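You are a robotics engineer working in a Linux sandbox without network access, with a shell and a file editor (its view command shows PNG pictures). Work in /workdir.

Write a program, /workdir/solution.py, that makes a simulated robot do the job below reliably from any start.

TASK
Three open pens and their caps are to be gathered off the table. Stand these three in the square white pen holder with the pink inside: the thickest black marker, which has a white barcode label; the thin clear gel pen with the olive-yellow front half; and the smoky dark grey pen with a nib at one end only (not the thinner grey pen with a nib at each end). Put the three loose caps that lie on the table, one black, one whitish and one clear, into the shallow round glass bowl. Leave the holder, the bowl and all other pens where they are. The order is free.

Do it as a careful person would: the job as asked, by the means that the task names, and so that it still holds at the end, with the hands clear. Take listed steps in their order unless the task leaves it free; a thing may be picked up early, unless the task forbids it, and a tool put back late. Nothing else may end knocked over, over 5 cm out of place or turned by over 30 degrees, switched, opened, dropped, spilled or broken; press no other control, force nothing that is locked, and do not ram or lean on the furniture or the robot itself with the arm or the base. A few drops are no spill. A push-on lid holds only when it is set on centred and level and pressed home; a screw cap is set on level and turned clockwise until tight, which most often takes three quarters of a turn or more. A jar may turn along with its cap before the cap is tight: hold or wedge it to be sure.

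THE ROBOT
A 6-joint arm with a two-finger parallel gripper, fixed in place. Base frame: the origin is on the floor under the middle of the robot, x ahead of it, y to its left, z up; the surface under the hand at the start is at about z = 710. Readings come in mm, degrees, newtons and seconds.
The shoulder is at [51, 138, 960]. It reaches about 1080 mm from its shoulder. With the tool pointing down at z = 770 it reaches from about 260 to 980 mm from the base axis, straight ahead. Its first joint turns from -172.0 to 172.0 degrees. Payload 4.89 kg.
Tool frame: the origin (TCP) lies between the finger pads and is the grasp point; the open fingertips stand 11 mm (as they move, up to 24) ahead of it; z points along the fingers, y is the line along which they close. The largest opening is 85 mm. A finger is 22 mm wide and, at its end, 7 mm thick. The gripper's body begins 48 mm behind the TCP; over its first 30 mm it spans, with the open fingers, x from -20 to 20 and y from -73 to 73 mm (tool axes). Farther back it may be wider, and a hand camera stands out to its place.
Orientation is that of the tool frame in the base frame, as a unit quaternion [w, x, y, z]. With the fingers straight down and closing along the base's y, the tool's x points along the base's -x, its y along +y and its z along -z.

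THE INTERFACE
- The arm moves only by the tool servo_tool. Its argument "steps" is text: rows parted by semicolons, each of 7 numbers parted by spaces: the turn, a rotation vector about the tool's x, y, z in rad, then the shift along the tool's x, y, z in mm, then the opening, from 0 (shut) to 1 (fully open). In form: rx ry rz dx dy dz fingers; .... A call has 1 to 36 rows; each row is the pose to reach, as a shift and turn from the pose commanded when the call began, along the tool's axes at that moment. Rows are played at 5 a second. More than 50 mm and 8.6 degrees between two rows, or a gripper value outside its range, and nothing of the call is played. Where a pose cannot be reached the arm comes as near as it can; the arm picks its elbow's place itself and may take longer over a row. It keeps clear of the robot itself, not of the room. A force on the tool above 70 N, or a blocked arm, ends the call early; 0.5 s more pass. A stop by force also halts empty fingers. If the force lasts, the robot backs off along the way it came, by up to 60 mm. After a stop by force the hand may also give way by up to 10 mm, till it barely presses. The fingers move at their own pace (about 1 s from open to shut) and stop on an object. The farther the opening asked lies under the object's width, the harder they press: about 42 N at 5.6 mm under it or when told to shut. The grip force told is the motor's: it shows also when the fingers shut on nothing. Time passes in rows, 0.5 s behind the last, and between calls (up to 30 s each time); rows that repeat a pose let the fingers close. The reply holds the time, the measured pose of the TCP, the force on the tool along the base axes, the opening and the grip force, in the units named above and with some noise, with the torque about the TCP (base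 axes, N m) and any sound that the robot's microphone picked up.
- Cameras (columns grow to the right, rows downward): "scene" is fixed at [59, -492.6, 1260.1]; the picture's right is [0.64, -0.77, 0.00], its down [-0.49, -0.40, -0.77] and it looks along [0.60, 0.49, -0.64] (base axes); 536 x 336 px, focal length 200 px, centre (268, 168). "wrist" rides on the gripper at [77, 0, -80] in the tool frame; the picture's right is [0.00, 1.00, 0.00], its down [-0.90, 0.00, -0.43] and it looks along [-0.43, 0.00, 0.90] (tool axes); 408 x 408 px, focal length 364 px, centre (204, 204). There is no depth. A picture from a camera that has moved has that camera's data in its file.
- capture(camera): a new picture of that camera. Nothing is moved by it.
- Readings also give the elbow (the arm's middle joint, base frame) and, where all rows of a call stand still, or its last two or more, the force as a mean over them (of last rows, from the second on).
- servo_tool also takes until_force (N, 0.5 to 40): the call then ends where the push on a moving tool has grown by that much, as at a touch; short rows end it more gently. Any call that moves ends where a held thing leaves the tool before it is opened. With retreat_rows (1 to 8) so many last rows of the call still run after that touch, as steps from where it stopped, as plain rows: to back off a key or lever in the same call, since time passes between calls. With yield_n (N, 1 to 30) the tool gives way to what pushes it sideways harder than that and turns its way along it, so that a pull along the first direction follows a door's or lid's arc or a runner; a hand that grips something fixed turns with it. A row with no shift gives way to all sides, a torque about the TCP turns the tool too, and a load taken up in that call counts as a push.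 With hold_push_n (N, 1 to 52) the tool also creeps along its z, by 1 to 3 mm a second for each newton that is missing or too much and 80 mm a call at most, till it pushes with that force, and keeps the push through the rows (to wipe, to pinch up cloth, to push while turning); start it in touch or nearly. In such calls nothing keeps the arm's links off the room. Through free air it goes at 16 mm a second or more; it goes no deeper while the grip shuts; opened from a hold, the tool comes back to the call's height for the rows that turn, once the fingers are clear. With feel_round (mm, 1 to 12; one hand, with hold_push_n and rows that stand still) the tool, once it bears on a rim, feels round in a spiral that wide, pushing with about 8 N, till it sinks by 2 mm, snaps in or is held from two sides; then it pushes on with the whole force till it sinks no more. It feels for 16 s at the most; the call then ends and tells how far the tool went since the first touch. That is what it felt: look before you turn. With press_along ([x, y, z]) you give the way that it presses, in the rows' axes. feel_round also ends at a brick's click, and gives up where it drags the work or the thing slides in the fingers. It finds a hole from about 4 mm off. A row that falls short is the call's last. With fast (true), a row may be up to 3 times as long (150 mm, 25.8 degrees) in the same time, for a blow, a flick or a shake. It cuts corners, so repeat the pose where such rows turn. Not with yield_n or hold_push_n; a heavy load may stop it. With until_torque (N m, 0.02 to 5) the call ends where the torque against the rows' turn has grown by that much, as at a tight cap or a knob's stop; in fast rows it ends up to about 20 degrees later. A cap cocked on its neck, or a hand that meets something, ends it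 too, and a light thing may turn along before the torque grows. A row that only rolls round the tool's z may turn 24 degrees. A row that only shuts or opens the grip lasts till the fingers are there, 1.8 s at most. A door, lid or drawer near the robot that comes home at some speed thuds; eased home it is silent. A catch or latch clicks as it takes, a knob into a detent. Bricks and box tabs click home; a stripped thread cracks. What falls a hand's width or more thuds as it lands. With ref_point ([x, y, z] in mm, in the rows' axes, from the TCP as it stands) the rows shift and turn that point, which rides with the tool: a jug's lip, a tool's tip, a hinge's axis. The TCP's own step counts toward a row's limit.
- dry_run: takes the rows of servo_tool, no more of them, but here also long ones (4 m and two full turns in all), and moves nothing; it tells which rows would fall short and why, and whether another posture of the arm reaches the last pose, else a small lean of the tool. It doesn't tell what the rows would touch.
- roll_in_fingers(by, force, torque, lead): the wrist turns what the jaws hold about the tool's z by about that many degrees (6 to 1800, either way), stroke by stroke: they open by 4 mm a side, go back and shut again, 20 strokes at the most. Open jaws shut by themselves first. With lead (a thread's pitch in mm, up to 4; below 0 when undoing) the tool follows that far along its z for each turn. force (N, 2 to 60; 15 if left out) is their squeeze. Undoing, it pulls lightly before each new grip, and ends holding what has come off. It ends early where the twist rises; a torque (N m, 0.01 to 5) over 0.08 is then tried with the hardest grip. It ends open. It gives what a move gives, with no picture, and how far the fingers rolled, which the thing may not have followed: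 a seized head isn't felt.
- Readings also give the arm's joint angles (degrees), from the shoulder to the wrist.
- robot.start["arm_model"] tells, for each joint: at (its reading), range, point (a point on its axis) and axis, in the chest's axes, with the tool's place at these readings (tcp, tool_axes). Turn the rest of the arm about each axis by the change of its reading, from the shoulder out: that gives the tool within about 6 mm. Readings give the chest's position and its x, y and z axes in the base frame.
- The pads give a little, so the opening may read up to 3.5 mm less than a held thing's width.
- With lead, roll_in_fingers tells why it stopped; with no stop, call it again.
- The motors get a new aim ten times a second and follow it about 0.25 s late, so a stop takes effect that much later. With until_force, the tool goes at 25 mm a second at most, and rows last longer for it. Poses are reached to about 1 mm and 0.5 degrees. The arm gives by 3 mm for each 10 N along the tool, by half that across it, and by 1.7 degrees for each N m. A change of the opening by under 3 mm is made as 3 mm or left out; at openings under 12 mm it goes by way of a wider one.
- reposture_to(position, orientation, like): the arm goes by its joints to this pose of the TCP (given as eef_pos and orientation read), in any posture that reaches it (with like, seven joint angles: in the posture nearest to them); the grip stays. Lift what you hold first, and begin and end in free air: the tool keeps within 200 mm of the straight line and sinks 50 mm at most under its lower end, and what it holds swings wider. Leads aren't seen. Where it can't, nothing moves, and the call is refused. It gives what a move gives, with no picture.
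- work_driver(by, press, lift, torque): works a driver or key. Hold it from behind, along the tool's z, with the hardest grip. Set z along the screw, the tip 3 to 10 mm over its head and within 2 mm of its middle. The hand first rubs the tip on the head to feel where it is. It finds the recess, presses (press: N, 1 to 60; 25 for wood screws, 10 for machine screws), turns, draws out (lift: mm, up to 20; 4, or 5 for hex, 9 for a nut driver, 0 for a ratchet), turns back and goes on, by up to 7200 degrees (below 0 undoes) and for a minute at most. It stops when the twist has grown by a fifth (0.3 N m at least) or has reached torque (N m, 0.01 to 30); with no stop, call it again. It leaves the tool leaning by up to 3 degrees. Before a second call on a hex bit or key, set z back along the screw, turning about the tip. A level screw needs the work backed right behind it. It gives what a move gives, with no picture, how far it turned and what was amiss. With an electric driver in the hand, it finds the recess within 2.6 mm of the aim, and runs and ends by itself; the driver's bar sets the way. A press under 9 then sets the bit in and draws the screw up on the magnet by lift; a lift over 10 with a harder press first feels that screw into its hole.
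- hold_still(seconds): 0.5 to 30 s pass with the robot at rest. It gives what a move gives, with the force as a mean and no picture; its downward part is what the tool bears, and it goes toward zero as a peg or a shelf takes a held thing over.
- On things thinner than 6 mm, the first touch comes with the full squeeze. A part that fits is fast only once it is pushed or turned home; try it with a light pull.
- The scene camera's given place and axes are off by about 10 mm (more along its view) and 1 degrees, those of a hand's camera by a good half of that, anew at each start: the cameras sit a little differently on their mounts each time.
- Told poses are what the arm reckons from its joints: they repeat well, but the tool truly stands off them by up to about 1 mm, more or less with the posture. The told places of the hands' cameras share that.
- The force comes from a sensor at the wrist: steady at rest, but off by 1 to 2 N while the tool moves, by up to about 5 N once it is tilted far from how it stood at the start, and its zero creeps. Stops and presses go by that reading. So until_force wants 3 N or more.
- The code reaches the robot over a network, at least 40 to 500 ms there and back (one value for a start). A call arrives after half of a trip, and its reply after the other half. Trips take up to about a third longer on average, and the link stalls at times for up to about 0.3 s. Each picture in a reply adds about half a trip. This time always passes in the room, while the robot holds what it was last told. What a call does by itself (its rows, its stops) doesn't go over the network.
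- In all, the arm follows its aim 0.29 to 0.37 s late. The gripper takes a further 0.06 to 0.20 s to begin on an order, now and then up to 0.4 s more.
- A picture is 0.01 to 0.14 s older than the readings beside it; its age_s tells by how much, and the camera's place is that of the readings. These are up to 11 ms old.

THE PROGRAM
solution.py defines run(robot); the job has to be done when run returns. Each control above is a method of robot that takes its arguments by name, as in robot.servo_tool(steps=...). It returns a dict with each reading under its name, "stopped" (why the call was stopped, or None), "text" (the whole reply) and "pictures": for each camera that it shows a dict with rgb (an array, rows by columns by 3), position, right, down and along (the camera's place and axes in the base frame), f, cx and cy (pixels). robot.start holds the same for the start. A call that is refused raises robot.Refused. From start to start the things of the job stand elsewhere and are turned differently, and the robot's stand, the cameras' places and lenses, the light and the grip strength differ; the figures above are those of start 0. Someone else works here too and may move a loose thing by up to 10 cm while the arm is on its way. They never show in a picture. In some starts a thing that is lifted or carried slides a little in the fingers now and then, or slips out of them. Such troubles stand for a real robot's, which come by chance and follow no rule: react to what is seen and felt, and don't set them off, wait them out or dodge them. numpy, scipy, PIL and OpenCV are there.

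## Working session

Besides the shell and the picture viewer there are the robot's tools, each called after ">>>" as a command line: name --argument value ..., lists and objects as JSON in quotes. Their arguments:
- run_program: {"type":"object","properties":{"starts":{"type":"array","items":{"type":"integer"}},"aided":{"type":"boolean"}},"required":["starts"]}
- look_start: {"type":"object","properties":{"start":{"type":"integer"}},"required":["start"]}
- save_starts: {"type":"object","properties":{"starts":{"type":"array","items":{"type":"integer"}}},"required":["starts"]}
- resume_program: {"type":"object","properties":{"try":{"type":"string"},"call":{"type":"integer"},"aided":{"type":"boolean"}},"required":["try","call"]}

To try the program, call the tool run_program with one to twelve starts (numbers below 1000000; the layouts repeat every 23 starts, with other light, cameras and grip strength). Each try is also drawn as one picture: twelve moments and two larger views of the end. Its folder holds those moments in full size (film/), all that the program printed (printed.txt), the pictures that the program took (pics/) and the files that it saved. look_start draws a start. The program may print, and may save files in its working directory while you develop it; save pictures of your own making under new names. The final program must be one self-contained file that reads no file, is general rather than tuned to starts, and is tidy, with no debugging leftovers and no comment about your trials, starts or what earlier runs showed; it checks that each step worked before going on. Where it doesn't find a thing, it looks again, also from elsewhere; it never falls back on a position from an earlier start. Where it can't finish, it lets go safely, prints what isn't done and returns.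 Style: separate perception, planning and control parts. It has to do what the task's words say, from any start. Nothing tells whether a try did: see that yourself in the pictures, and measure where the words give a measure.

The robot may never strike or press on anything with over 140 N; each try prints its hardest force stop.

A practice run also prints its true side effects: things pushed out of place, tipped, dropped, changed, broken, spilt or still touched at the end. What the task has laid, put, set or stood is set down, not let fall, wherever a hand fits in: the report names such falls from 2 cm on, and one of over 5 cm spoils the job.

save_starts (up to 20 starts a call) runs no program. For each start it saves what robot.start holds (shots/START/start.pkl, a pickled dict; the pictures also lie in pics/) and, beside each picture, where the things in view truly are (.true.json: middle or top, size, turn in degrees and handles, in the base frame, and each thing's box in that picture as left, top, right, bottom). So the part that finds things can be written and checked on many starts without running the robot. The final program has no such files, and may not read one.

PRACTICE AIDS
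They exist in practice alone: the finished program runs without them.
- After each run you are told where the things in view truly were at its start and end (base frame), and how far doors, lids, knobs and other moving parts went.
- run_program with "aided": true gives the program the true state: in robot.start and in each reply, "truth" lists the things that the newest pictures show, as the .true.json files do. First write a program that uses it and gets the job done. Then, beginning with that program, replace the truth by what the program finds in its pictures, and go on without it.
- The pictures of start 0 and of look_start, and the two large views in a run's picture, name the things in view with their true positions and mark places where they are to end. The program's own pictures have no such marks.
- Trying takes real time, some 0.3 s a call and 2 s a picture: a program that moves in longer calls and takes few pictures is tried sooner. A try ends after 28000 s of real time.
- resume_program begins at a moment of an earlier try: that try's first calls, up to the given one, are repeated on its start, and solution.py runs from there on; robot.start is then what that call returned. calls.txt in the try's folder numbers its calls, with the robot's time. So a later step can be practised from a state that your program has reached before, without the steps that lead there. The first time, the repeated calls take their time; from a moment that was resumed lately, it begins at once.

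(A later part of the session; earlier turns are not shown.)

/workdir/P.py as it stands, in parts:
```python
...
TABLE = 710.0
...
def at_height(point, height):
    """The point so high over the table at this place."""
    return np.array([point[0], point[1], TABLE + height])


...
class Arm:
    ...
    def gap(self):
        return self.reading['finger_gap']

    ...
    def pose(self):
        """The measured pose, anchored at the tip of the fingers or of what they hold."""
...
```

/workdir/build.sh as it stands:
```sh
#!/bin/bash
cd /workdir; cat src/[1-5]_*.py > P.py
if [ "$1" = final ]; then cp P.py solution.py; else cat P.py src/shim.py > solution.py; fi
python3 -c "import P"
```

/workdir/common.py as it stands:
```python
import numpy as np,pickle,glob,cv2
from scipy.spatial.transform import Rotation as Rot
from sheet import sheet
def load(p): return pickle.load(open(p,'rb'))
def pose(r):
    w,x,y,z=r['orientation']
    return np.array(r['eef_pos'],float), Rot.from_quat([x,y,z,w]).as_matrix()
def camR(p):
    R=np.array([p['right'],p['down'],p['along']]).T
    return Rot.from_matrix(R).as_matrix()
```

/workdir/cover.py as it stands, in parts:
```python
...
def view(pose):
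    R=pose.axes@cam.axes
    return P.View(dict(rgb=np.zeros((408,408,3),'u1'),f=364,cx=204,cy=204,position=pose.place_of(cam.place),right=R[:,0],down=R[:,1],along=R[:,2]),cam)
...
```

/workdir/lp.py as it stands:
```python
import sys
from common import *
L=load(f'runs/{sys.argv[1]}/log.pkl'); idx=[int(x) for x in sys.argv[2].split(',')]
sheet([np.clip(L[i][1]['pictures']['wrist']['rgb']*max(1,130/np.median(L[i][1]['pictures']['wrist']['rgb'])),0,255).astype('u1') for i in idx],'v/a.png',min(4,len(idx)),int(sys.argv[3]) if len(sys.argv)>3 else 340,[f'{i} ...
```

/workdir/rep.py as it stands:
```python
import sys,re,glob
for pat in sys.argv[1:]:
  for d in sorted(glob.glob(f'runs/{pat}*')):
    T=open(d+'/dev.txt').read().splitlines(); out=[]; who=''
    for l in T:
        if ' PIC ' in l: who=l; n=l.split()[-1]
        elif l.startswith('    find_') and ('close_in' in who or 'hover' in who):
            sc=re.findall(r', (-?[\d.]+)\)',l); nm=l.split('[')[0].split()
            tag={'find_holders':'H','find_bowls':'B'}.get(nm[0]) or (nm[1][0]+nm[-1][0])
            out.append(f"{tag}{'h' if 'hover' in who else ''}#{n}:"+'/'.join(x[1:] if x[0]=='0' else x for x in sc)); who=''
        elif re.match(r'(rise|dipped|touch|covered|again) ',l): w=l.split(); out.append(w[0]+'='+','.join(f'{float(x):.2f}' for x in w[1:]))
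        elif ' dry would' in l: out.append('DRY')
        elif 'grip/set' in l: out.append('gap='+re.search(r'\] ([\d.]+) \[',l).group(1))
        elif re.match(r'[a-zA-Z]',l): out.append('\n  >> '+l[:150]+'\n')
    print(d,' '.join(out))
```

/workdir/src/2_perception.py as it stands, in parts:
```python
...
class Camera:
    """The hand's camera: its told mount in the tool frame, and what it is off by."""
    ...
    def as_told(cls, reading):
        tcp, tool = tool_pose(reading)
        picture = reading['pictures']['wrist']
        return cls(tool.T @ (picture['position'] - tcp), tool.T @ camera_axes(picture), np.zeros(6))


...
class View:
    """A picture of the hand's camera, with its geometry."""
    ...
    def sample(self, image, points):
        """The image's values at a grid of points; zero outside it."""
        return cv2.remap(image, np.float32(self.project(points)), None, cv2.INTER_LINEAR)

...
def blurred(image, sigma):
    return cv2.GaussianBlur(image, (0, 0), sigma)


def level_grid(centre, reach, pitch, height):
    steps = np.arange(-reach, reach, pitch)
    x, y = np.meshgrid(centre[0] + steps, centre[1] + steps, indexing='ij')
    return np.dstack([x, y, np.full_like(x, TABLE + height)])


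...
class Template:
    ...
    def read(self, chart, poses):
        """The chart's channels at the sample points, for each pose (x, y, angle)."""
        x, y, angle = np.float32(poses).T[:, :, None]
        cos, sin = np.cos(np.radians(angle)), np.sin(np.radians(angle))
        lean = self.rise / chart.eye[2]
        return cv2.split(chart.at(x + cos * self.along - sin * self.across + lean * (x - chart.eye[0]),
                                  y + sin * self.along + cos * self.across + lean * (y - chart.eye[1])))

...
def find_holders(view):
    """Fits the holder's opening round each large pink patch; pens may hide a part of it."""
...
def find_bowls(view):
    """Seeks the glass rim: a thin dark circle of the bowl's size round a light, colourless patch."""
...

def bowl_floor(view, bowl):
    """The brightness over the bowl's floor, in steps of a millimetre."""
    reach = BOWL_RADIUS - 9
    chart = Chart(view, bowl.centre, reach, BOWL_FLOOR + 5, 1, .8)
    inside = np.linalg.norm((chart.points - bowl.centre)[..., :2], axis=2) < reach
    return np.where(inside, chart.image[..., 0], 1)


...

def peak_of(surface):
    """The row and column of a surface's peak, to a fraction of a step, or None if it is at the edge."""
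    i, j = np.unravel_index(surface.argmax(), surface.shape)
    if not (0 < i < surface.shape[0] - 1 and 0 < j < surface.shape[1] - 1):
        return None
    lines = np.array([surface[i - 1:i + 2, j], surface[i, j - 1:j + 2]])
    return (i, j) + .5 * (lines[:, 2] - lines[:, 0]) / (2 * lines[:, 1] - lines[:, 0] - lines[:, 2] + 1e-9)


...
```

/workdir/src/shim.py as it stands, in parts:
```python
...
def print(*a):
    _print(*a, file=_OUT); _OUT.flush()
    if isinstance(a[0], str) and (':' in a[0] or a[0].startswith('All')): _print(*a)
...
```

>>> run_program --starts '[1,2,3,4]' --aided true

```text
start 1: the program ran to its end; ended at 792 s after 371 calls; force stops 0; side effects: none; picture: runs/009_start1/film.png
truly, at the start (base frame, mm): thick black marker middle [632.0, -97.0, 718.0], turned -97.0 degrees; pen holder middle [915.0, -58.0, 761.0], turned -120.0 degrees; thick marker cap middle [642.0, -387.0, 717.0], turned -125.0 degrees; frosted glass bowl middle [305.0, -476.0, 730.0], turned -175.0 degrees; grey rollerball pen middle [634.0, -35.0, 715.0], turned -92.0 degrees; rollerball cap middle [604.0, -392.0, 715.0], turned 12.0 degrees; olive gel pen middle [633.0, -71.0, 714.0], turned -94.0 degrees; long double marker cap middle [602.0, -117.0, 716.0], turned 81.0 degrees; sponge middle [570.0, 240.0, 726.0]; broad pen nib middle [576.0, -134.0, 714.0], turned to 0.0 degrees (shut 0.0, open 2.0); black brush pen middle [673.0, -116.0, 715.0], turned -98.0 degrees; peach gel pen middle [646.0, -135.0, 715.0], turned -99.0 degrees; black double marker middle [667.0, -128.0, 715.0], turned -99.0 degrees; grey twin-tip pen middle [637.0, -144.0, 714.0], turned -100.0 degrees; black sign pen middle [657.0, -161.0, 715.0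], turned -99.0 degrees
truly, at the end (base frame, mm): thick black marker middle [940.0, -52.0, 775.0], turned 65.0 degrees; pen holder middle [915.0, -58.0, 761.0], turned -120.0 degrees; thick marker cap middle [306.0, -451.0, 725.0], turned 133.0 degrees; frosted glass bowl middle [305.0, -476.0, 730.0], turned -175.0 degrees; rollerball cap middle [317.0, -485.0, 723.0], turned -38.0 degrees; dried-out brown marker middle [687.0, 296.0, 717.0], turned -90.0 degrees; album cover middle [905.0, 193.0, 748.0], turned to -0.0 degrees (shut 0.0, open 178.0); sponge middle [570.0, 240.0, 726.0]; photo album middle [905.0, 194.0, 734.0], turned -91.0 degrees
truly, parts that move: broad pen nib turns from 0 (shut) to 2 (open) degrees: 0 at the start, 0 to 0 on the way, 0 at the end; album cover turns from 0 (shut) to 178 (open) degrees: -0 at the start, -0 to -0 on the way, -0 at the end; pen button slides from 0 (shut) to 5 (open) mm: -0 at the start, -0 to -0 on the way, -0 at the end
black marker: it slipped out of the fingers
smoky grey pen: the smoky grey pen was not found
smoky grey pen: the smoky grey pen was not found
Not done: smoky grey pen

start 2: the program ran to its end; ended at 509 s after 213 calls; force stops 0; side effects: none; picture: runs/009_start2/film.png
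truly, at the start (base frame, mm): thick black marker middle [582.0, -47.0, 718.0], turned -97.0 degrees; pen holder middle [856.0, 8.0, 761.0], turned 156.0 degrees; thick marker cap middle [592.0, -337.0, 717.0], turned -125.0 degrees; frosted glass bowl middle [393.0, -595.0, 730.0], turned -9.0 degrees; grey rollerball pen middle [584.0, 15.0, 715.0], turned -92.0 degrees; rollerball cap middle [554.0, -342.0, 715.0], turned 12.0 degrees; olive gel pen cap middle [700.0, -386.0, 714.0], turned 81.0 degrees
truly, at the end (base frame, mm): thick black marker middle [880.0, 16.0, 775.0], turned 70.0 degrees; pen holder middle [856.0, 8.0, 761.0], turned 156.0 degrees; thick marker cap middle [386.0, -573.0, 725.0], turned 157.0 degrees; frosted glass bowl middle [393.0, -595.0, 730.0], turned -9.0 degrees; rollerball cap middle [406.0, -598.0, 723.0], turned -18.0 degrees; olive gel pen cap middle [375.0, -614.0, 722.0], turned -17.0 degrees; black gel pen middle [548.0, -258.0, 714.0], turned -90.0 degrees; black twin marker middle [572.0, -268.0, 714.0], turned -90.0 degrees; blue gel pen middle [540.0, -236.0, 719.0], turned -89.0 degrees; black fine liner middle [571.0, -249.0, 714.0], turned -90.0 degrees; dark sketching pencil middle [569.0, -241.0, 714.0], turned -90.0 degrees; grey twin marker middle [574.0, -224.0, 721.0], turned -88.0 degrees; black charcoal pencil middle [558.0, -209.0, 714.0], turned -88.0 degrees; scribble pad middle [525.0, -835.0, 715.0], turned -94.0 degrees; frosted gel pen middle [550.0, -169.0, 714.0], turned -97.0 degrees; phone stand middle [702.0, -773.0, 747.0], turned -114.0 degrees
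truly, parts that move: broad pen nib turns from 0 (shut) to 2 (open) degrees: 0 at the start, 0 to 0 on the way, 0 at the end; pen button slides from 0 (shut) to 5 (open) mm: -0 at the start, -0 to -0 on the way, -0 at the end; album cover turns from 0 (shut) to 178 (open) degrees: -0 at the start, -0 to -0 on the way, -0 at the end
All three pens stand in the holder and all three caps lie in the bowl.

start 3: the program ran to its end; ended at 624 s after 239 calls; force stops 0; side effects: none; picture: runs/009_start3/film.png
truly, at the start (base frame, mm): thick black marker middle [632.0, -97.0, 718.0], turned -97.0 degrees; pen holder middle [938.0, -65.0, 761.0], turned -161.0 degrees; frosted glass bowl middle [462.0, -636.0, 730.0], turned 23.0 degrees; grey rollerball pen middle [634.0, -35.0, 715.0], turned -92.0 degrees; olive gel pen middle [633.0, -71.0, 714.0], turned -94.0 degrees; long double marker cap middle [602.0, -117.0, 716.0], turned 81.0 degrees; broad pen nib middle [576.0, -134.0, 714.0], turned to 0.0 degrees (shut 0.0, open 2.0); peach gel pen middle [646.0, -135.0, 715.0], turned -99.0 degrees; black brush pen middle [673.0, -116.0, 715.0], turned -98.0 degrees; grey twin-tip pen middle [637.0, -144.0, 714.0], turned -100.0 degrees; black double marker middle [667.0, -128.0, 715.0], turned -99.0 degrees; black sign pen middle [657.0, -161.0, 715.0], turned -99.0 degrees; frosted gel pen middle [600.0, -219.0, 714.0], turned -97.0 degrees
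truly, at the end (base frame, mm): pen holder middle [938.0, -65.0, 761.0], turned -161.0 degrees; thick marker cap middle [454.0, -614.0, 725.0], turned 157.0 degrees; frosted glass bowl middle [462.0, -636.0, 730.0], turned 23.0 degrees; rollerball cap middle [478.0, -640.0, 723.0], turned -15.0 degrees; olive gel pen cap middle [457.0, -647.0, 722.0], turned -18.0 degrees; grey twin marker middle [624.0, -274.0, 721.0], turned -88.0 degrees; black charcoal pencil middle [608.0, -259.0, 714.0], turned -88.0 degrees; scribble pad middle [575.0, -885.0, 715.0], turned -94.0 degrees; frosted gel pen middle [600.0, -219.0, 714.0], turned -97.0 degrees; phone stand middle [752.0, -823.0, 747.0], turned -114.0 degrees
truly, parts that move: broad pen nib turns from 0 (shut) to 2 (open) degrees: 0 at the start, 0 to 0 on the way, 0 at the end; album cover turns from 0 (shut) to 178 (open) degrees: -0 at the start, -0 to -0 on the way, -0 at the end; pen button slides from 0 (shut) to 5 (open) mm: -0 at the start, -0 to -0 on the way, -0 at the end; third album page turns from 0 (shut) to 152 (open) degrees: -0 at the start, -0 to -0 on the way, -0 at the end
All three pens stand in the holder and all three caps lie in the bowl.

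start 4: the program ran to its end; ended at 1044 s after 456 calls; force stops 0; side effects: none; picture: runs/009_start4/film.png
truly, at the start (base frame, mm): thick black marker middle [632.0, -97.0, 718.0], turned -97.0 degrees; pen holder middle [961.0, -84.0, 761.0], turned -168.0 degrees; thick marker cap middle [642.0, -387.0, 717.0], turned -125.0 degrees; frosted glass bowl middle [354.0, -586.0, 730.0], turned -49.0 degrees; grey rollerball pen middle [634.0, -35.0, 715.0], turned -92.0 degrees; rollerball cap middle [604.0, -392.0, 715.0], turned 12.0 degrees; olive gel pen middle [633.0, -71.0, 714.0], turned -94.0 degrees; olive gel pen cap middle [750.0, -436.0, 714.0], turned 81.0 degrees; short grey twin marker cap middle [560.0, -276.0, 721.0], turned 92.0 degrees; blue gel pen middle [590.0, -286.0, 719.0], turned -89.0 degrees; grey twin marker middle [624.0, -274.0, 721.0], turned -88.0 degrees; short red twin marker cap middle [558.0, -270.0, 714.0], turned 92.0 degrees; short fine liner cap middle [556.0, -299.0, 714.0], turned 90.0 degrees; short black twin marker cap middle [558.0, -318.0, 714.0], turned 90.0 degrees; red gel pen middle [593.0, -280.0, 714.0], turned -88.0 degrees; white gel pen middle [586.0, -244.0, 714.0], turned -90.0 degrees
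truly, at the end (base frame, mm): thick black marker middle [976.0, -63.0, 775.0], turned 111.0 degrees; pen holder middle [962.0, -84.0, 761.0], turned -167.0 degrees; frosted glass bowl middle [354.0, -586.0, 730.0], turned -49.0 degrees; grey rollerball pen middle [988.0, -99.0, 772.0], turned -26.0 degrees; dried-out brown marker middle [687.0, 296.0, 717.0], turned -90.0 degrees; album cover middle [905.0, 193.0, 748.0], turned to -0.0 degrees (shut 0.0, open 178.0); sponge middle [570.0, 240.0, 726.0]; photo album middle [905.0, 194.0, 734.0], turned -91.0 degrees
truly, parts that move: broad pen nib turns from 0 (shut) to 2 (open) degrees: 0 at the start, 0 to 0 on the way, 0 at the end; album cover turns from 0 (shut) to 178 (open) degrees: -0 at the start, -0 to -0 on the way, -0 at the end; pen button slides from 0 (shut) to 5 (open) mm: -0 at the start, -0 to -0 on the way, -0 at the end; third album page turns from 0 (shut) to 152 (open) degrees: -0 at the start, -0 to -0 on the way, -0 at the end
smoky grey pen: the fingers did not get it
smoky grey pen: it would not go into the holder
smoky grey pen: the smoky grey pen was not found
smoky grey pen: the smoky grey pen was not found
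Not done: smoky grey pen
```

```bash
cd /workdir && python3 rep.py 009; grep -n "truth \(grey\|thick black\|pen holder\)\|^[a-z]\|stopped" runs/009_start1/dev.txt | cut -c1-220 | head -60
```

```text
runs/009_start1 H#15:.97 bm#16:.53/.19 bmh#17:.67/.27 gap=16.4 
  >> black marker: it slipped out of the fingers
 bm#18:.26/.17 bm#19:.44/.08 bmh#20:.6/.03 gap=16.4 H#21:.97 dipped=0.11 H#23:.93 rise=0.00,0.13 sp#24:.42/.2 sph#25:.72 gap=10.4 H#26:.93 dipped=0.32 H#28:.92 rise=0.13,0.14 sp#29:.02/.02 
  >> smoky grey pen: the smoky grey pen was not found
 op#52:.84/.68 oph#53:.89/.33 gap=8.0 H#54:.92 dipped=0.29 H#56:.9 rise=0.14,0.22 B#57:.84 bc#58:.65/.12 bch#59:.5 gap=16.8 B#60:.86 touch=7.90 B#61:.83 covered=964.00 wc#62:.45/.26 wch#63:.55/.26 gap=13.6 B#64:.83 touch=8.32 B#65:.88 covered=610.00 cc#66:.85 cch#67:.81 gap=10.4 B#68:.86 touch=7.10 B#69:.87 covered=450.00 sp#70:.02/.01 
  >> smoky grey pen: the smoky grey pen was not found
 
  >> Not done: smoky grey pen
 
  >> cpu 39

runs/009_start2 H#15:.97 bm#16:.56/.19 bmh#17:.66/.28 gap=16.4 H#18:.98 dipped=0.11 H#20:.93 rise=0.00,0.16 sp#21:.38 sph#22:.73/.39 gap=10.5 H#23:.93 dipped=0.35 H#25:.92 rise=0.16,0.18 op#26:.61/.52 oph#27:.91/.35 gap=8.0 H#28:.92 dipped=0.39 H#30:.88 rise=0.18,0.28 B#31:.85 bc#32:.72/.1 bch#33:.48/.08 gap=16.8 B#34:.87 touch=7.80 B#35:.87 covered=840.00 wc#36:.63/.28 wch#37:.61/.32 gap=11.5 B#38:.83 touch=7.62 B#39:.85/.26 covered=549.00 cc#40:.8 cch#41:.72 gap=10.5 B#42:.88 touch=22.00 B#43:.85 covered=436.00 
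  >> All three pens stand in the holder and all three caps lie in the bowl.
 
  >> cpu 27

runs/009_start3 H#15:.98 bm#16:.58/.25 bmh#17:.65/.26 gap=16.4 H#18:.99 dipped=0.19 H#20:.92 rise=0.00,0.18 sp#21:.52/.26 sph#22:.75/.39 gap=10.5 H#23:.93 dipped=0.39 H#25:.9 rise=0.18,0.26 op#26:.8/.71 oph#27:.9/.35 gap=8.0 H#28:.9 dipped=0.47 H#30:.86 rise=0.26,0.32 B#31:.87 bc#32:.71/.09 bch#33:.55/.09 gap=16.8 B#34:.83 touch=8.20 B#35:.84 covered=924.00 wc#36:.5/.21 wch#37:.52/.25 gap=11.5 B#38:.85 touch=7.68 B#39:.85 covered=646.00 cc#40:.83 cch#41:.77 gap=10.5 B#42:.82 touch=23.30 B#43:.82 touch=23.30 B#44:.79 touch=16.20 B#45:.86 covered=450.00 
  >> All three pens stand in the holder and all three caps lie in the bowl.
 
  >> cpu 27

runs/009_start4 DRY H#15:.98 bm#16:.55/.18 bmh#17:.66/.24 gap=16.3 DRY H#18:.97 dipped=0.10 DRY H#20:.9 rise=0.00,0.22 sp#21:.29 sph#22:.75/.38 gap=0.0 
  >> smoky grey pen: the fingers did not get it
 sp#23:.77/.37 sp#24:.25/.12 sph#25:.71/.37 gap=10.8 DRY H#26:.9 dipped=0.37 again=20.04 H#28:.92 dipped=0.40 again=20.17 H#30:.92 dipped=0.39 again=22.45 H#32:.92 dipped=0.35 again=20.36 
  >> smoky grey pen: it would not go into the holder
 sp#34:.68/.33 sph#35:.66/.33 gap=10.3 DRY H#36:.89 dipped=0.35 H#38:.9 rise=0.22,0.21 DRY DRY DRY DRY DRY DRY 
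  >> smoky grey pen: the smoky grey pen was not found
 op#61:.86/.66 oph#62:.91/.35 gap=8.1 DRY H#63:.87 dipped=0.41 DRY H#65:.82 rise=0.21,0.40 B#66:.88 bc#67:.68/.09 bch#68:.47 gap=16.8 B#69:.85 touch=6.90 B#70:.87 covered=804.00 wc#71:.52/.22 wch#72:.57/.27 gap=11.3 B#73:.83 touch=8.20 B#74:.83 covered=645.00 cc#75:.83 cch#76:.79 gap=10.8 B#77:.86 touch=23.10 B#78:.87 touch=22.10 B#79:.86 covered=397.00 DRY DRY DRY DRY DRY DRY 
  >> smoky grey pen: the smoky grey pen was not found
 
  >> Not done: smoky grey pen
 
  >> cpu 38

3:   truth thick black marker ([632.0, -97.0, 718.0], -97.0, 90)
4:   truth pen holder ([915.0, -58.0, 761.0], -120.0, 0)
7:   truth grey rollerball pen ([634.0, -35.0, 715.0], -92.0, 90)
105:64 gather/deliver/pick/feel 126.1 [575.0, -89.8, 735.8] 20.0 [-1.9, 1.7, 0.0] 159.7 stopped in row 16: the force on the tool changed by as much as was asked; the commanded pose now lies on the row's line, as far alon
109:   truth thick black marker ([633.0, -97.0, 772.0], -97.0, 90)
111:   truth thick black marker ([633.0, -97.0, 875.0], -97.0, 90)
112:70 gather/deliver/receive/locate/search/close_in/look_from/travel/move 141.0 [837.0, -133.1, 934.9] 0.0 [0.2, 0.2, -0.4] 28.0 stopped in row 28: the held thing left the tool; the commanded pose is now the measured on
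113:   truth thick black marker ([805.0, -125.0, 719.0], 34.0, 90)
114:black marker: it slipped out of the fingers
126:81 gather/deliver/pick/feel 172.2 [833.4, -166.9, 736.1] 20.0 [0.6, -0.5, 0.6] 28.1 stopped in row 17: the force on the tool changed by as much as was asked; the commanded pose now lies on the row's line, as far alon
129:   truth thick black marker ([805.0, -125.0, 718.0], 34.0, 90)
131:   truth thick black marker ([805.0, -125.0, 772.0], 33.0, 90)
133:   truth thick black marker ([831.0, -81.0, 898.0], 61.0, 115)
137:   truth thick black marker ([935.0, -59.0, 920.0], 63.0, 170)
139:   truth thick black marker ([935.0, -60.0, 826.0], 63.0, 170)
141:dipped 0.10537251409913917
143:   truth thick black marker ([935.0, -52.0, 785.0], 63.0, 170)
145:   truth thick black marker ([940.0, -52.0, 775.0], 64.0, 170)
147:   truth thick black marker ([940.0, -52.0, 775.0], 65.0, 170)
152:rise 0.0 0.12995049504950495
170:105 gather/deliver/pick/feel 232.0 [579.2, -32.3, 736.1] 15.2 [-1.7, 1.7, 0.6] 161.5 stopped in row 16: the force on the tool changed by as much as was asked; the commanded pose now lies on the row's line, as far alo
174:   truth grey rollerball pen ([633.0, -35.0, 770.0], -92.0, 90)
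176:   truth grey rollerball pen ([634.0, -35.0, 875.0], -92.0, 90)
178:   truth grey rollerball pen ([831.0, -80.0, 895.0], 59.0, 115)
182:   truth grey rollerball pen ([926.0, -77.0, 917.0], 60.0, 170)
184:   truth grey rollerball pen ([928.0, -76.0, 823.0], 60.0, 171)
186:dipped 0.32256059664387815
188:   truth grey rollerball pen ([921.0, -81.0, 783.0], 60.0, 170)
190:   truth grey rollerball pen ([923.0, -86.0, 772.0], 51.0, 171)
196:rise 0.12995049504950495 0.14223602484472053
267:smoky grey pen: the smoky grey pen was not found
287:202 gather/deliver/pick/feel 412.4 [572.5, -67.1, 736.0] 12.8 [-1.6, 1.4, 0.7] 158.5 stopped in row 17: the force on the tool changed by as much as was asked; the commanded pose now lies on the row's line, as far alo
303:dipped 0.2942942942942943
306:214 gather/deliver/receive/feel 450.4 [868.9, -31.0, 835.3] 8.0 [-3.3, 1.2, 0.3] 6.8 stopped in row 4: the force on the tool changed by as much as was asked; the commanded pose now lies on the row's line, as far alon
315:rise 0.14223602484472053 0.22352216748768472
344:230 gather/deliver/pick/feel 486.8 [640.3, -386.0, 733.5] 24.0 [-0.1, 0.6, 0.8] -9.9 stopped in row 16: the force on the tool changed by as much as was asked; the commanded pose now lies on the row's line, as far alo
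362:241 gather/deliver/receive/feel 519.4 [308.8, -451.4, 742.4] 16.8 [0.2, -0.1, 0.9] 51.5 stopped in row 26: the force on the tool changed by as much as was asked; the commanded pose now lies on the row's line, as far 
364:touch 7.900186702548922
372:covered 964
390:256 gather/deliver/pick/feel 557.4 [605.5, -396.8, 733.6] 20.8 [-0.3, 0.3, 0.9] 34.1 stopped in row 17: the force on the tool changed by as much as was asked; the commanded pose now lies on the row's line, as far alo
406:266 gather/deliver/receive/feel 589.8 [312.7, -488.1, 742.8] 13.6 [-0.6, 0.3, 1.6] 50.8 stopped in row 26: the force on the tool changed by as much as was asked; the commanded pose now lies on the row's line, as far 
409:touch 8.315483731151858
419:covered 610
437:281 gather/deliver/pick/feel 626.3 [748.7, -436.2, 733.9] 17.6 [-0.1, 0.3, 1.2] -33.4 stopped in row 16: the force on the tool changed by as much as was asked; the commanded pose now lies on the row's line, as far al
455:292 gather/deliver/receive/feel 658.2 [283.3, -486.2, 741.7] 8.4 [-0.4, 0.1, 0.9] 47.7 stopped in row 27: the force on the tool changed by as much as was asked; the commanded pose now lies on the row's line, as far a
457:touch 7.099933799346786
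467:covered 450
539:smoky grey pen: the smoky grey pen was not found
542:cpu 39
```

```bash
cd /workdir && export OMP_NUM_THREADS=1 OPENBLAS_NUM_THREADS=1 && awk '/PIC 21$/{f=1} /PIC 39$/{f=0} f' runs/009_start4/dev.txt | grep -v "dry\|find_" | sed 's/gather.deliver.//; s/look_from.look.picture//; s/search.close_in.look_from.//' | cut -c1-125; python3 lp.py 009_start4 20,21,22,23,24,25,26,27,29,36,37,38 320
```

```text
93 hover/travel/move 211.6 [579.2, -32.2, 897.3] 85.1 [0.5, 0.1, -0.3] 161.4 
94 hover/travel/move 213.9 [579.1, -32.3, 801.9] 85.1 [-0.9, -0.2, 0.2] 161.4 
95 hover/look/picture PIC 22
96 pick/move 217.6 [579.8, -32.5, 761.9] 14.7 [0.4, 0.8, 0.1] 161.5 
   truth grey rollerball pen ([680.0, 21.0, 715.0], 99.0, 90)
97 pick/feel 221.5 [579.5, -32.6, 736.6] 14.7 [0.1, 0.7, 0.7] 161.3 stopped in row 15: the force on the tool changed by as mu
98 pick/move 223.3 [579.5, -32.8, 737.5] 14.7 [-0.2, 0.0, -0.2] 161.3 
99 pick/grip/set_fingers 225.2 [579.5, -32.8, 737.5] 0.0 [-0.1, 0.2, -0.3] 161.3 
smoky grey pen: the fingers did not get it
100 gather/free_hand/release/set_fingers 226.8 [579.5, -32.8, 737.5] 6.0 [0.0, 0.1, -0.2] 161.3 
101 gather/free_hand/rise/move 231.4 [579.8, -31.9, 896.7] 6.0 [-0.5, 0.6, -0.5] 161.4 
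109 hover/travel/rise/move 243.4 [731.6, 71.3, 898.6] 85.1 [0.1, -0.5, 0.1] 133.7 
110 hover/travel/move 247.7 [636.1, -5.9, 897.5] 85.1 [0.0, 0.8, -0.7] 156.3 
111 hover/travel/move 249.8 [635.6, -7.0, 801.0] 85.1 [-0.1, 0.4, -0.2] 156.2 
112 hover/look/picture PIC 25
113 pick/move 253.9 [632.8, 13.6, 763.1] 14.7 [0.0, 0.4, -0.4] 156.8 
114 pick/feel 257.9 [632.8, 14.5, 736.8] 14.7 [-0.1, 0.2, -0.3] 156.4 stopped in row 16: the force on the tool changed by as 
115 pick/move 259.8 [632.5, 13.3, 737.7] 14.7 [0.5, 0.1, -0.4] 156.2 
116 pick/grip/set_fingers 261.6 [632.5, 13.3, 737.6] 10.8 [0.6, 0.2, -0.3] 156.2 
   truth grey rollerball pen ([680.0, 21.0, 715.0], 100.0, 90)
117 pick/move 264.4 [632.5, 14.1, 791.2] 10.8 [-0.7, 0.4, -0.9] 156.4 
   truth grey rollerball pen ([681.0, 22.0, 769.0], 99.0, 90)
120 receive/locate/travel/rise/move 267.3 [633.2, 14.4, 897.4] 10.8 [0.0, 0.4, -0.6] 156.4 
   truth grey rollerball pen ([681.0, 22.0, 875.0], 99.0, 90)
121 receive/locate/travel/move 275.5 [926.1, -153.3, 954.2] 10.8 [-0.6, -0.1, -0.7] -21.4 
   truth grey rollerball pen ([899.0, -155.0, 908.0], -52.0, 124)
122 receive/locate/travel/move 278.1 [926.6, -154.0, 956.7] 10.8 [-0.1, 0.4, -1.0] -32.2 
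   truth grey rollerball pen ([901.0, -160.0, 910.0], -40.0, 127)
123 receive/locate/travel/move 279.9 [926.5, -153.9, 931.1] 10.8 [-0.2, -0.1, -0.1] -32.2 
   truth grey rollerball pen ([901.0, -160.0, 884.0], -40.0, 127)
124 receive/locate/search/close_in/ PIC 26
125 receive/move 284.9 [969.0, -91.7, 968.3] 10.3 [0.0, 1.1, -1.2] -21.1 
   truth grey rollerball pen ([982.0, -89.0, 916.0], -23.0, 170)
126 receive/feel 291.2 [969.1, -91.5, 874.1] 10.3 [-0.2, 1.4, -1.2] -20.8 
   truth grey rollerball pen ([982.0, -89.0, 822.0], -22.0, 170)
127 receive/surrounds_pen/look/picture PIC 27
dipped 0.36744815148782684
128 receive/feel 297.5 [967.1, -107.1, 837.6] 10.3 [-0.6, 1.5, -1.3] -15.8 
   truth grey rollerball pen ([982.0, -97.0, 787.0], -21.0, 170)
again 20.04491305973545
129 receive/rise/move 302.9 [966.1, -106.9, 968.0] 10.3 [-0.4, 1.4, -2.1] -15.9 
   truth grey rollerball pen ([981.0, -97.0, 917.0], -21.0, 170)
131 receive/locate/travel/move 307.4 [950.7, -147.4, 937.8] 10.3 [-0.5, 0.0, 0.1] -30.8 
   truth grey rollerball pen ([918.0, -156.0, 896.0], -44.0, 116)
132 receive/locate/search/close_in/ PIC 28
133 receive/move 312.4 [961.7, -101.9, 969.0] 10.3 [0.2, 0.7, -1.0] -21.8 
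   truth grey rollerball pen ([975.0, -99.0, 917.0], -22.0, 170)
134 receive/feel 318.7 [963.2, -102.6, 874.4] 10.3 [-0.3, 1.5, -1.0] -21.7 
   truth grey rollerball pen ([977.0, -100.0, 823.0], -22.0, 170)
135 receive/surrounds_pen/look/picture PIC 29
   truth grey rollerball pen ([977.0, -100.0, 822.0], -22.0, 170)
dipped 0.3964978111319575
136 receive/feel 324.0 [966.2, -104.9, 839.0] 10.3 [0.0, 1.4, -0.7] -21.2 
   truth grey rollerball pen ([978.0, -101.0, 787.0], -22.0, 168)
again 20.17339495442593
137 receive/rise/move 329.4 [966.9, -104.9, 968.7] 10.3 [-0.1, 2.0, -1.6] -21.2 
   truth grey rollerball pen ([979.0, -101.0, 916.0], -22.0, 168)
139 receive/locate/travel/move 333.4 [949.6, -148.0, 937.9] 10.3 [-0.6, 0.1, -0.3] -30.5 
   truth grey rollerball pen ([917.0, -156.0, 896.0], -42.0, 117)
140 receive/locate/search/close_in/ PIC 30
141 receive/move 338.7 [958.5, -85.2, 969.7] 10.3 [0.4, 1.6, -1.5] -21.3 
   truth grey rollerball pen ([973.0, -82.0, 917.0], -19.0, 171)
142 receive/feel 344.9 [959.0, -85.5, 873.3] 10.3 [-0.5, 1.9, -0.7] -21.3 
   truth grey rollerball pen ([973.0, -82.0, 821.0], -19.0, 171)
143 receive/surrounds_pen/look/picture PIC 31
   truth grey rollerball pen ([973.0, -83.0, 821.0], -19.0, 171)
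dipped 0.39121887287024903
144 receive/feel 351.5 [966.6, -106.9, 839.1] 10.3 [-0.5, 2.1, -1.1] -16.7 
   truth grey rollerball pen ([977.0, -94.0, 788.0], -17.0, 164)
again 22.448240189112312
145 receive/rise/move 356.9 [967.6, -107.0, 966.7] 10.3 [-0.4, 1.5, -1.5] -16.7 
   truth grey rollerball pen ([978.0, -94.0, 915.0], -17.0, 164)
147 receive/locate/travel/move 361.3 [950.4, -147.0, 939.1] 10.3 [-0.1, 0.2, -0.3] -31.4 
   truth grey rollerball pen ([918.0, -155.0, 896.0], -41.0, 117)
148 receive/locate/search/close_in/ PIC 32
149 receive/move 366.6 [975.4, -90.1, 968.2] 10.3 [-0.3, 1.7, -1.5] -20.1 
   truth grey rollerball pen ([990.0, -87.0, 916.0], -20.0, 171)
150 receive/feel 372.7 [976.4, -90.4, 874.2] 10.3 [-1.1, 1.7, -0.8] -20.1 
   truth grey rollerball pen ([991.0, -88.0, 822.0], -20.0, 171)
151 receive/surrounds_pen/look/picture PIC 33
   truth pen holder ([961.0, -84.0, 761.0], -167.0, 0)
dipped 0.35006353240152477
152 receive/feel 379.8 [965.5, -105.9, 837.0] 10.3 [-0.5, 1.7, -1.1] -13.4 
   truth pen holder ([962.0, -84.0, 761.0], -167.0, 0)
   truth grey rollerball pen ([985.0, -96.0, 788.0], -19.0, 173)
again 20.35508823135308
153 receive/rise/move 385.2 [965.2, -106.6, 966.1] 10.3 [-0.1, 2.3, -1.5] -13.4 
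   truth grey rollerball pen ([985.0, -96.0, 916.0], -18.0, 173)
smoky grey pen: it would not go into the holder
154 gather/free_hand/travel/move 393.4 [742.5, -64.8, 931.3] 10.3 [-0.5, 0.1, 0.1] 108.9 
   truth grey rollerball pen ([766.0, -35.0, 891.0], 176.0, 112)
155 gather/free_hand/travel/move 398.2 [633.0, 12.5, 897.9] 10.3 [0.9, 0.8, -0.7] 155.8 
   truth grey rollerball pen ([682.0, 21.0, 874.0], 101.0, 91)
156 gather/free_hand/travel/move 400.7 [632.6, 13.6, 767.7] 10.3 [-0.3, 0.8, -0.1] 156.4 
   truth grey rollerball pen ([682.0, 21.0, 744.0], 100.0, 91)
157 gather/free_hand/feel 405.2 [632.5, 13.7, 738.5] 10.3 [0.1, 0.7, 0.0] 156.4 stopped in row 18: the force on the tool chan
   truth grey rollerball pen ([681.0, 21.0, 715.0], 99.0, 90)
158 gather/free_hand/feel 406.6 [632.4, 13.7, 738.5] 10.3 [-0.5, 0.7, 0.2] 156.4 stopped in row 2: the force on the tool chan
159 gather/free_hand/release/set_fingers 408.2 [632.4, 13.7, 738.5] 15.6 [-0.2, 0.7, -0.7] 156.4 
160 gather/free_hand/rise/move 412.9 [632.5, 13.5, 896.7] 15.6 [-0.2, 0.6, -1.3] 156.4 
164 hover/travel/move 418.7 [623.9, 38.6, 897.3] 85.1 [-0.3, 0.5, -0.8] 158.9 
165 hover/travel/move 420.9 [624.5, 37.7, 801.4] 85.1 [0.2, 0.8, -0.7] 158.8 
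166 hover/look/picture PIC 35
167 pick/move 424.9 [627.5, 13.7, 762.2] 14.5 [-0.4, 1.1, -0.9] 156.1 
168 pick/feel 428.8 [627.7, 13.5, 736.7] 14.5 [-0.5, 0.3, 0.2] 156.1 stopped in row 15: the force on the tool changed by as m
169 pick/move 430.5 [627.7, 13.5, 737.7] 14.5 [0.0, 0.3, -0.4] 156.1 
170 pick/grip/set_fingers 432.4 [627.9, 13.5, 737.8] 10.3 [-0.1, 0.7, 0.2] 156.1 
171 pick/move 435.2 [626.8, 13.6, 791.1] 10.3 [-0.5, 0.7, -1.3] 155.6 
   truth grey rollerball pen ([680.0, 22.0, 769.0], 99.0, 90)
174 receive/locate/travel/rise/move 438.0 [626.9, 13.7, 897.6] 10.3 [-0.4, 0.2, -1.0] 155.6 
   truth grey rollerball pen ([680.0, 22.0, 874.0], 102.0, 92)
175 receive/locate/travel/move 446.2 [925.4, -155.0, 958.8] 10.3 [-0.5, 0.0, -0.4] -21.3 
   truth grey rollerball pen ([895.0, -156.0, 908.0], -43.0, 127)
176 receive/locate/travel/move 448.9 [926.1, -154.4, 960.5] 10.3 [-0.4, 0.8, -0.2] -32.0 
   truth grey rollerball pen ([899.0, -160.0, 907.0], -30.0, 131)
177 receive/locate/travel/move 450.7 [926.2, -154.4, 931.4] 10.3 [0.0, 0.8, -0.4] -32.5 
   truth grey rollerball pen ([899.0, -160.0, 878.0], -29.0, 131)
178 receive/locate/search/close_in/ PIC 36
179 receive/move 456.0 [969.4, -90.8, 973.3] 10.3 [-0.6, 1.7, -1.2] -21.9 
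   truth grey rollerball pen ([985.0, -88.0, 915.0], -17.0, 174)
180 receive/feel 462.0 [969.7, -92.2, 879.6] 10.3 [-0.3, 1.6, -1.0] -22.0 
   truth grey rollerball pen ([986.0, -89.0, 820.0], -17.0, 174)
181 receive/surrounds_pen/look/picture PIC 37
dipped 0.3545389563974267
182 receive/feel 468.7 [968.1, -107.6, 838.4] 10.3 [-0.2, 1.8, -1.2] -16.9 
   truth grey rollerball pen ([986.0, -96.0, 781.0], -16.0, 172)
183 receive/release/set_fingers 470.3 [968.1, -107.6, 838.4] 15.6 [-0.2, 2.1, -1.0] -16.9 
   truth grey rollerball pen ([988.0, -99.0, 772.0], -26.0, 173)
184 receive/move 473.7 [931.5, -119.4, 872.1] 15.6 [0.1, 2.0, -1.3] -18.6 
185 receive/rise/move 475.5 [931.7, -119.3, 907.6] 15.6 [-0.5, 1.7, -1.9] -18.5 
187 has_more/locate/travel/move 479.7 [950.3, -148.7, 937.5] 85.1 [-0.5, -0.2, -0.2] -31.6 
188 has_more/locate/search/close_in/ PIC 38
rise 0.22283901665344963 0.21202327084680028
```

View /workdir/v/a.png

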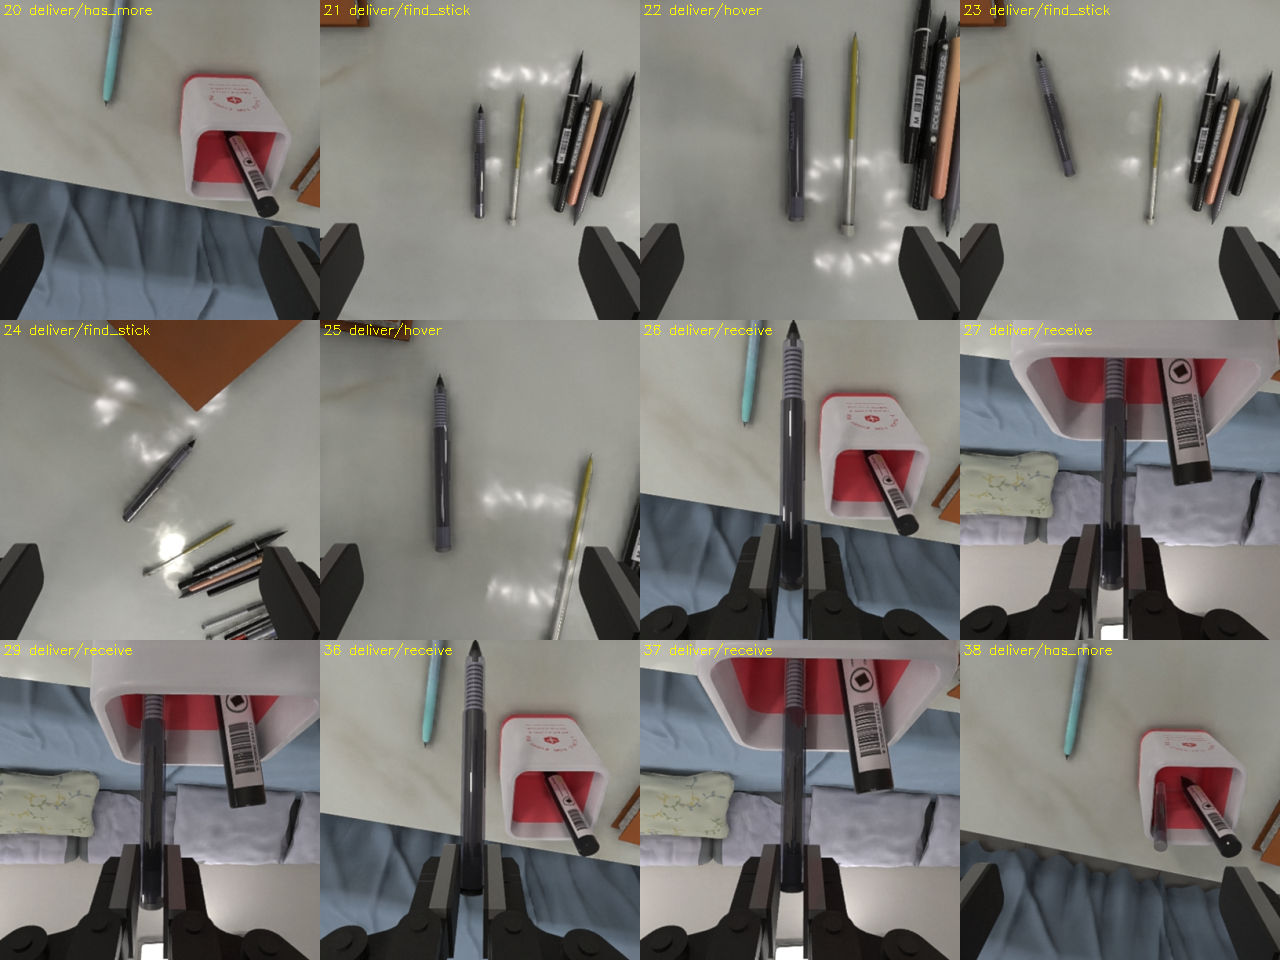

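```bash
cd /workdir && export OMP_NUM_THREADS=1 OPENBLAS_NUM_THREADS=1 && python3 - <<'EOF'
p='src/2_perception.py'; s=open(p).read()
a=s.index('def bowl_floor'); b=s.index('def peak_of')
s=s[:a]+'''def changed_area(before, after, centre, radius):
    """How many square millimetres of a level disc differ between two views from the same pose."""
    grid = level_grid(centre, radius, 1, centre[2] - TABLE)
    old, new = (blurred(view.sample(np.float32(view.rgb).mean(2), grid), .8) for view in (before, after))
    new *= np.median(old / (new + 1e-3))
    near, margin = np.ones((5, 5)), .08 * np.percentile(old, 80)
    differs = (new < cv2.erode(old, near) - margin) | (new > cv2.dilate(old, near) + margin)
    return int((differs & (np.linalg.norm(grid - centre, axis=2) < radius)).sum())


'''+s[b:]
open(p,'w').write(s)
EOF
./build.sh; cat > t1.py <<'EOF'
from common import *
import P,sys
for run in sorted(glob.glob('runs/009*')):
    L=load(run+'/log.pkl'); cam=P.Camera(*load(run+'/cam.pkl'))
    def V(i): return P.View(L[i][1]['pictures']['wrist'],cam,L[i][1]['last']['finger_gap'])
    idx=[i for i,(w,r) in enumerate(L) if 'locate' in w and 'close_in' in w]
    out=[]
    for i,j in zip(idx,idx[1:]):
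        a,b=V(i),V(j)
        if np.linalg.norm(a.place-b.place)>12: continue
        h=P.find_holders(a)
        if h and h[0].score>.7: c,r=h[0].centre,38
        else: c,r=P.at_height(P.find_bowls(a)[0].centre,12),48
        out.append(f"{'+' if 'has_more' in L[j][0] else '0'}{i}-{j}:{P.changed_area(a,b,c,r)}")
    print(run,*out)
EOF
python3 t1.py
```

```text
runs/009_start1 015-21:0 +21-23:1159 023-26:0 +26-28:433 028-54:0 +54-56:207 057-60:0 +60-61:1023 061-64:95 +64-65:863 065-68:0 +68-69:500
runs/009_start2 015-18:10 +18-20:1337 020-23:0 +23-25:509 025-28:0 +28-30:252 031-34:0 +34-35:919 035-38:42 +38-39:779 039-42:0 +42-43:536
runs/009_start3 015-18:94 +18-20:1196 020-23:42 +23-25:272 025-28:0 +28-30:215 031-34:0 +34-35:1050 035-38:76 +38-39:958 039-42:0 042-43:0 043-44:0 +44-45:483
runs/009_start4 015-18:322 +18-20:1478 020-26:114 028-30:0 030-32:0 +63-65:220 066-69:0 +69-70:975 070-73:46 +73-74:739 074-77:0 077-78:0 +78-79:492
```

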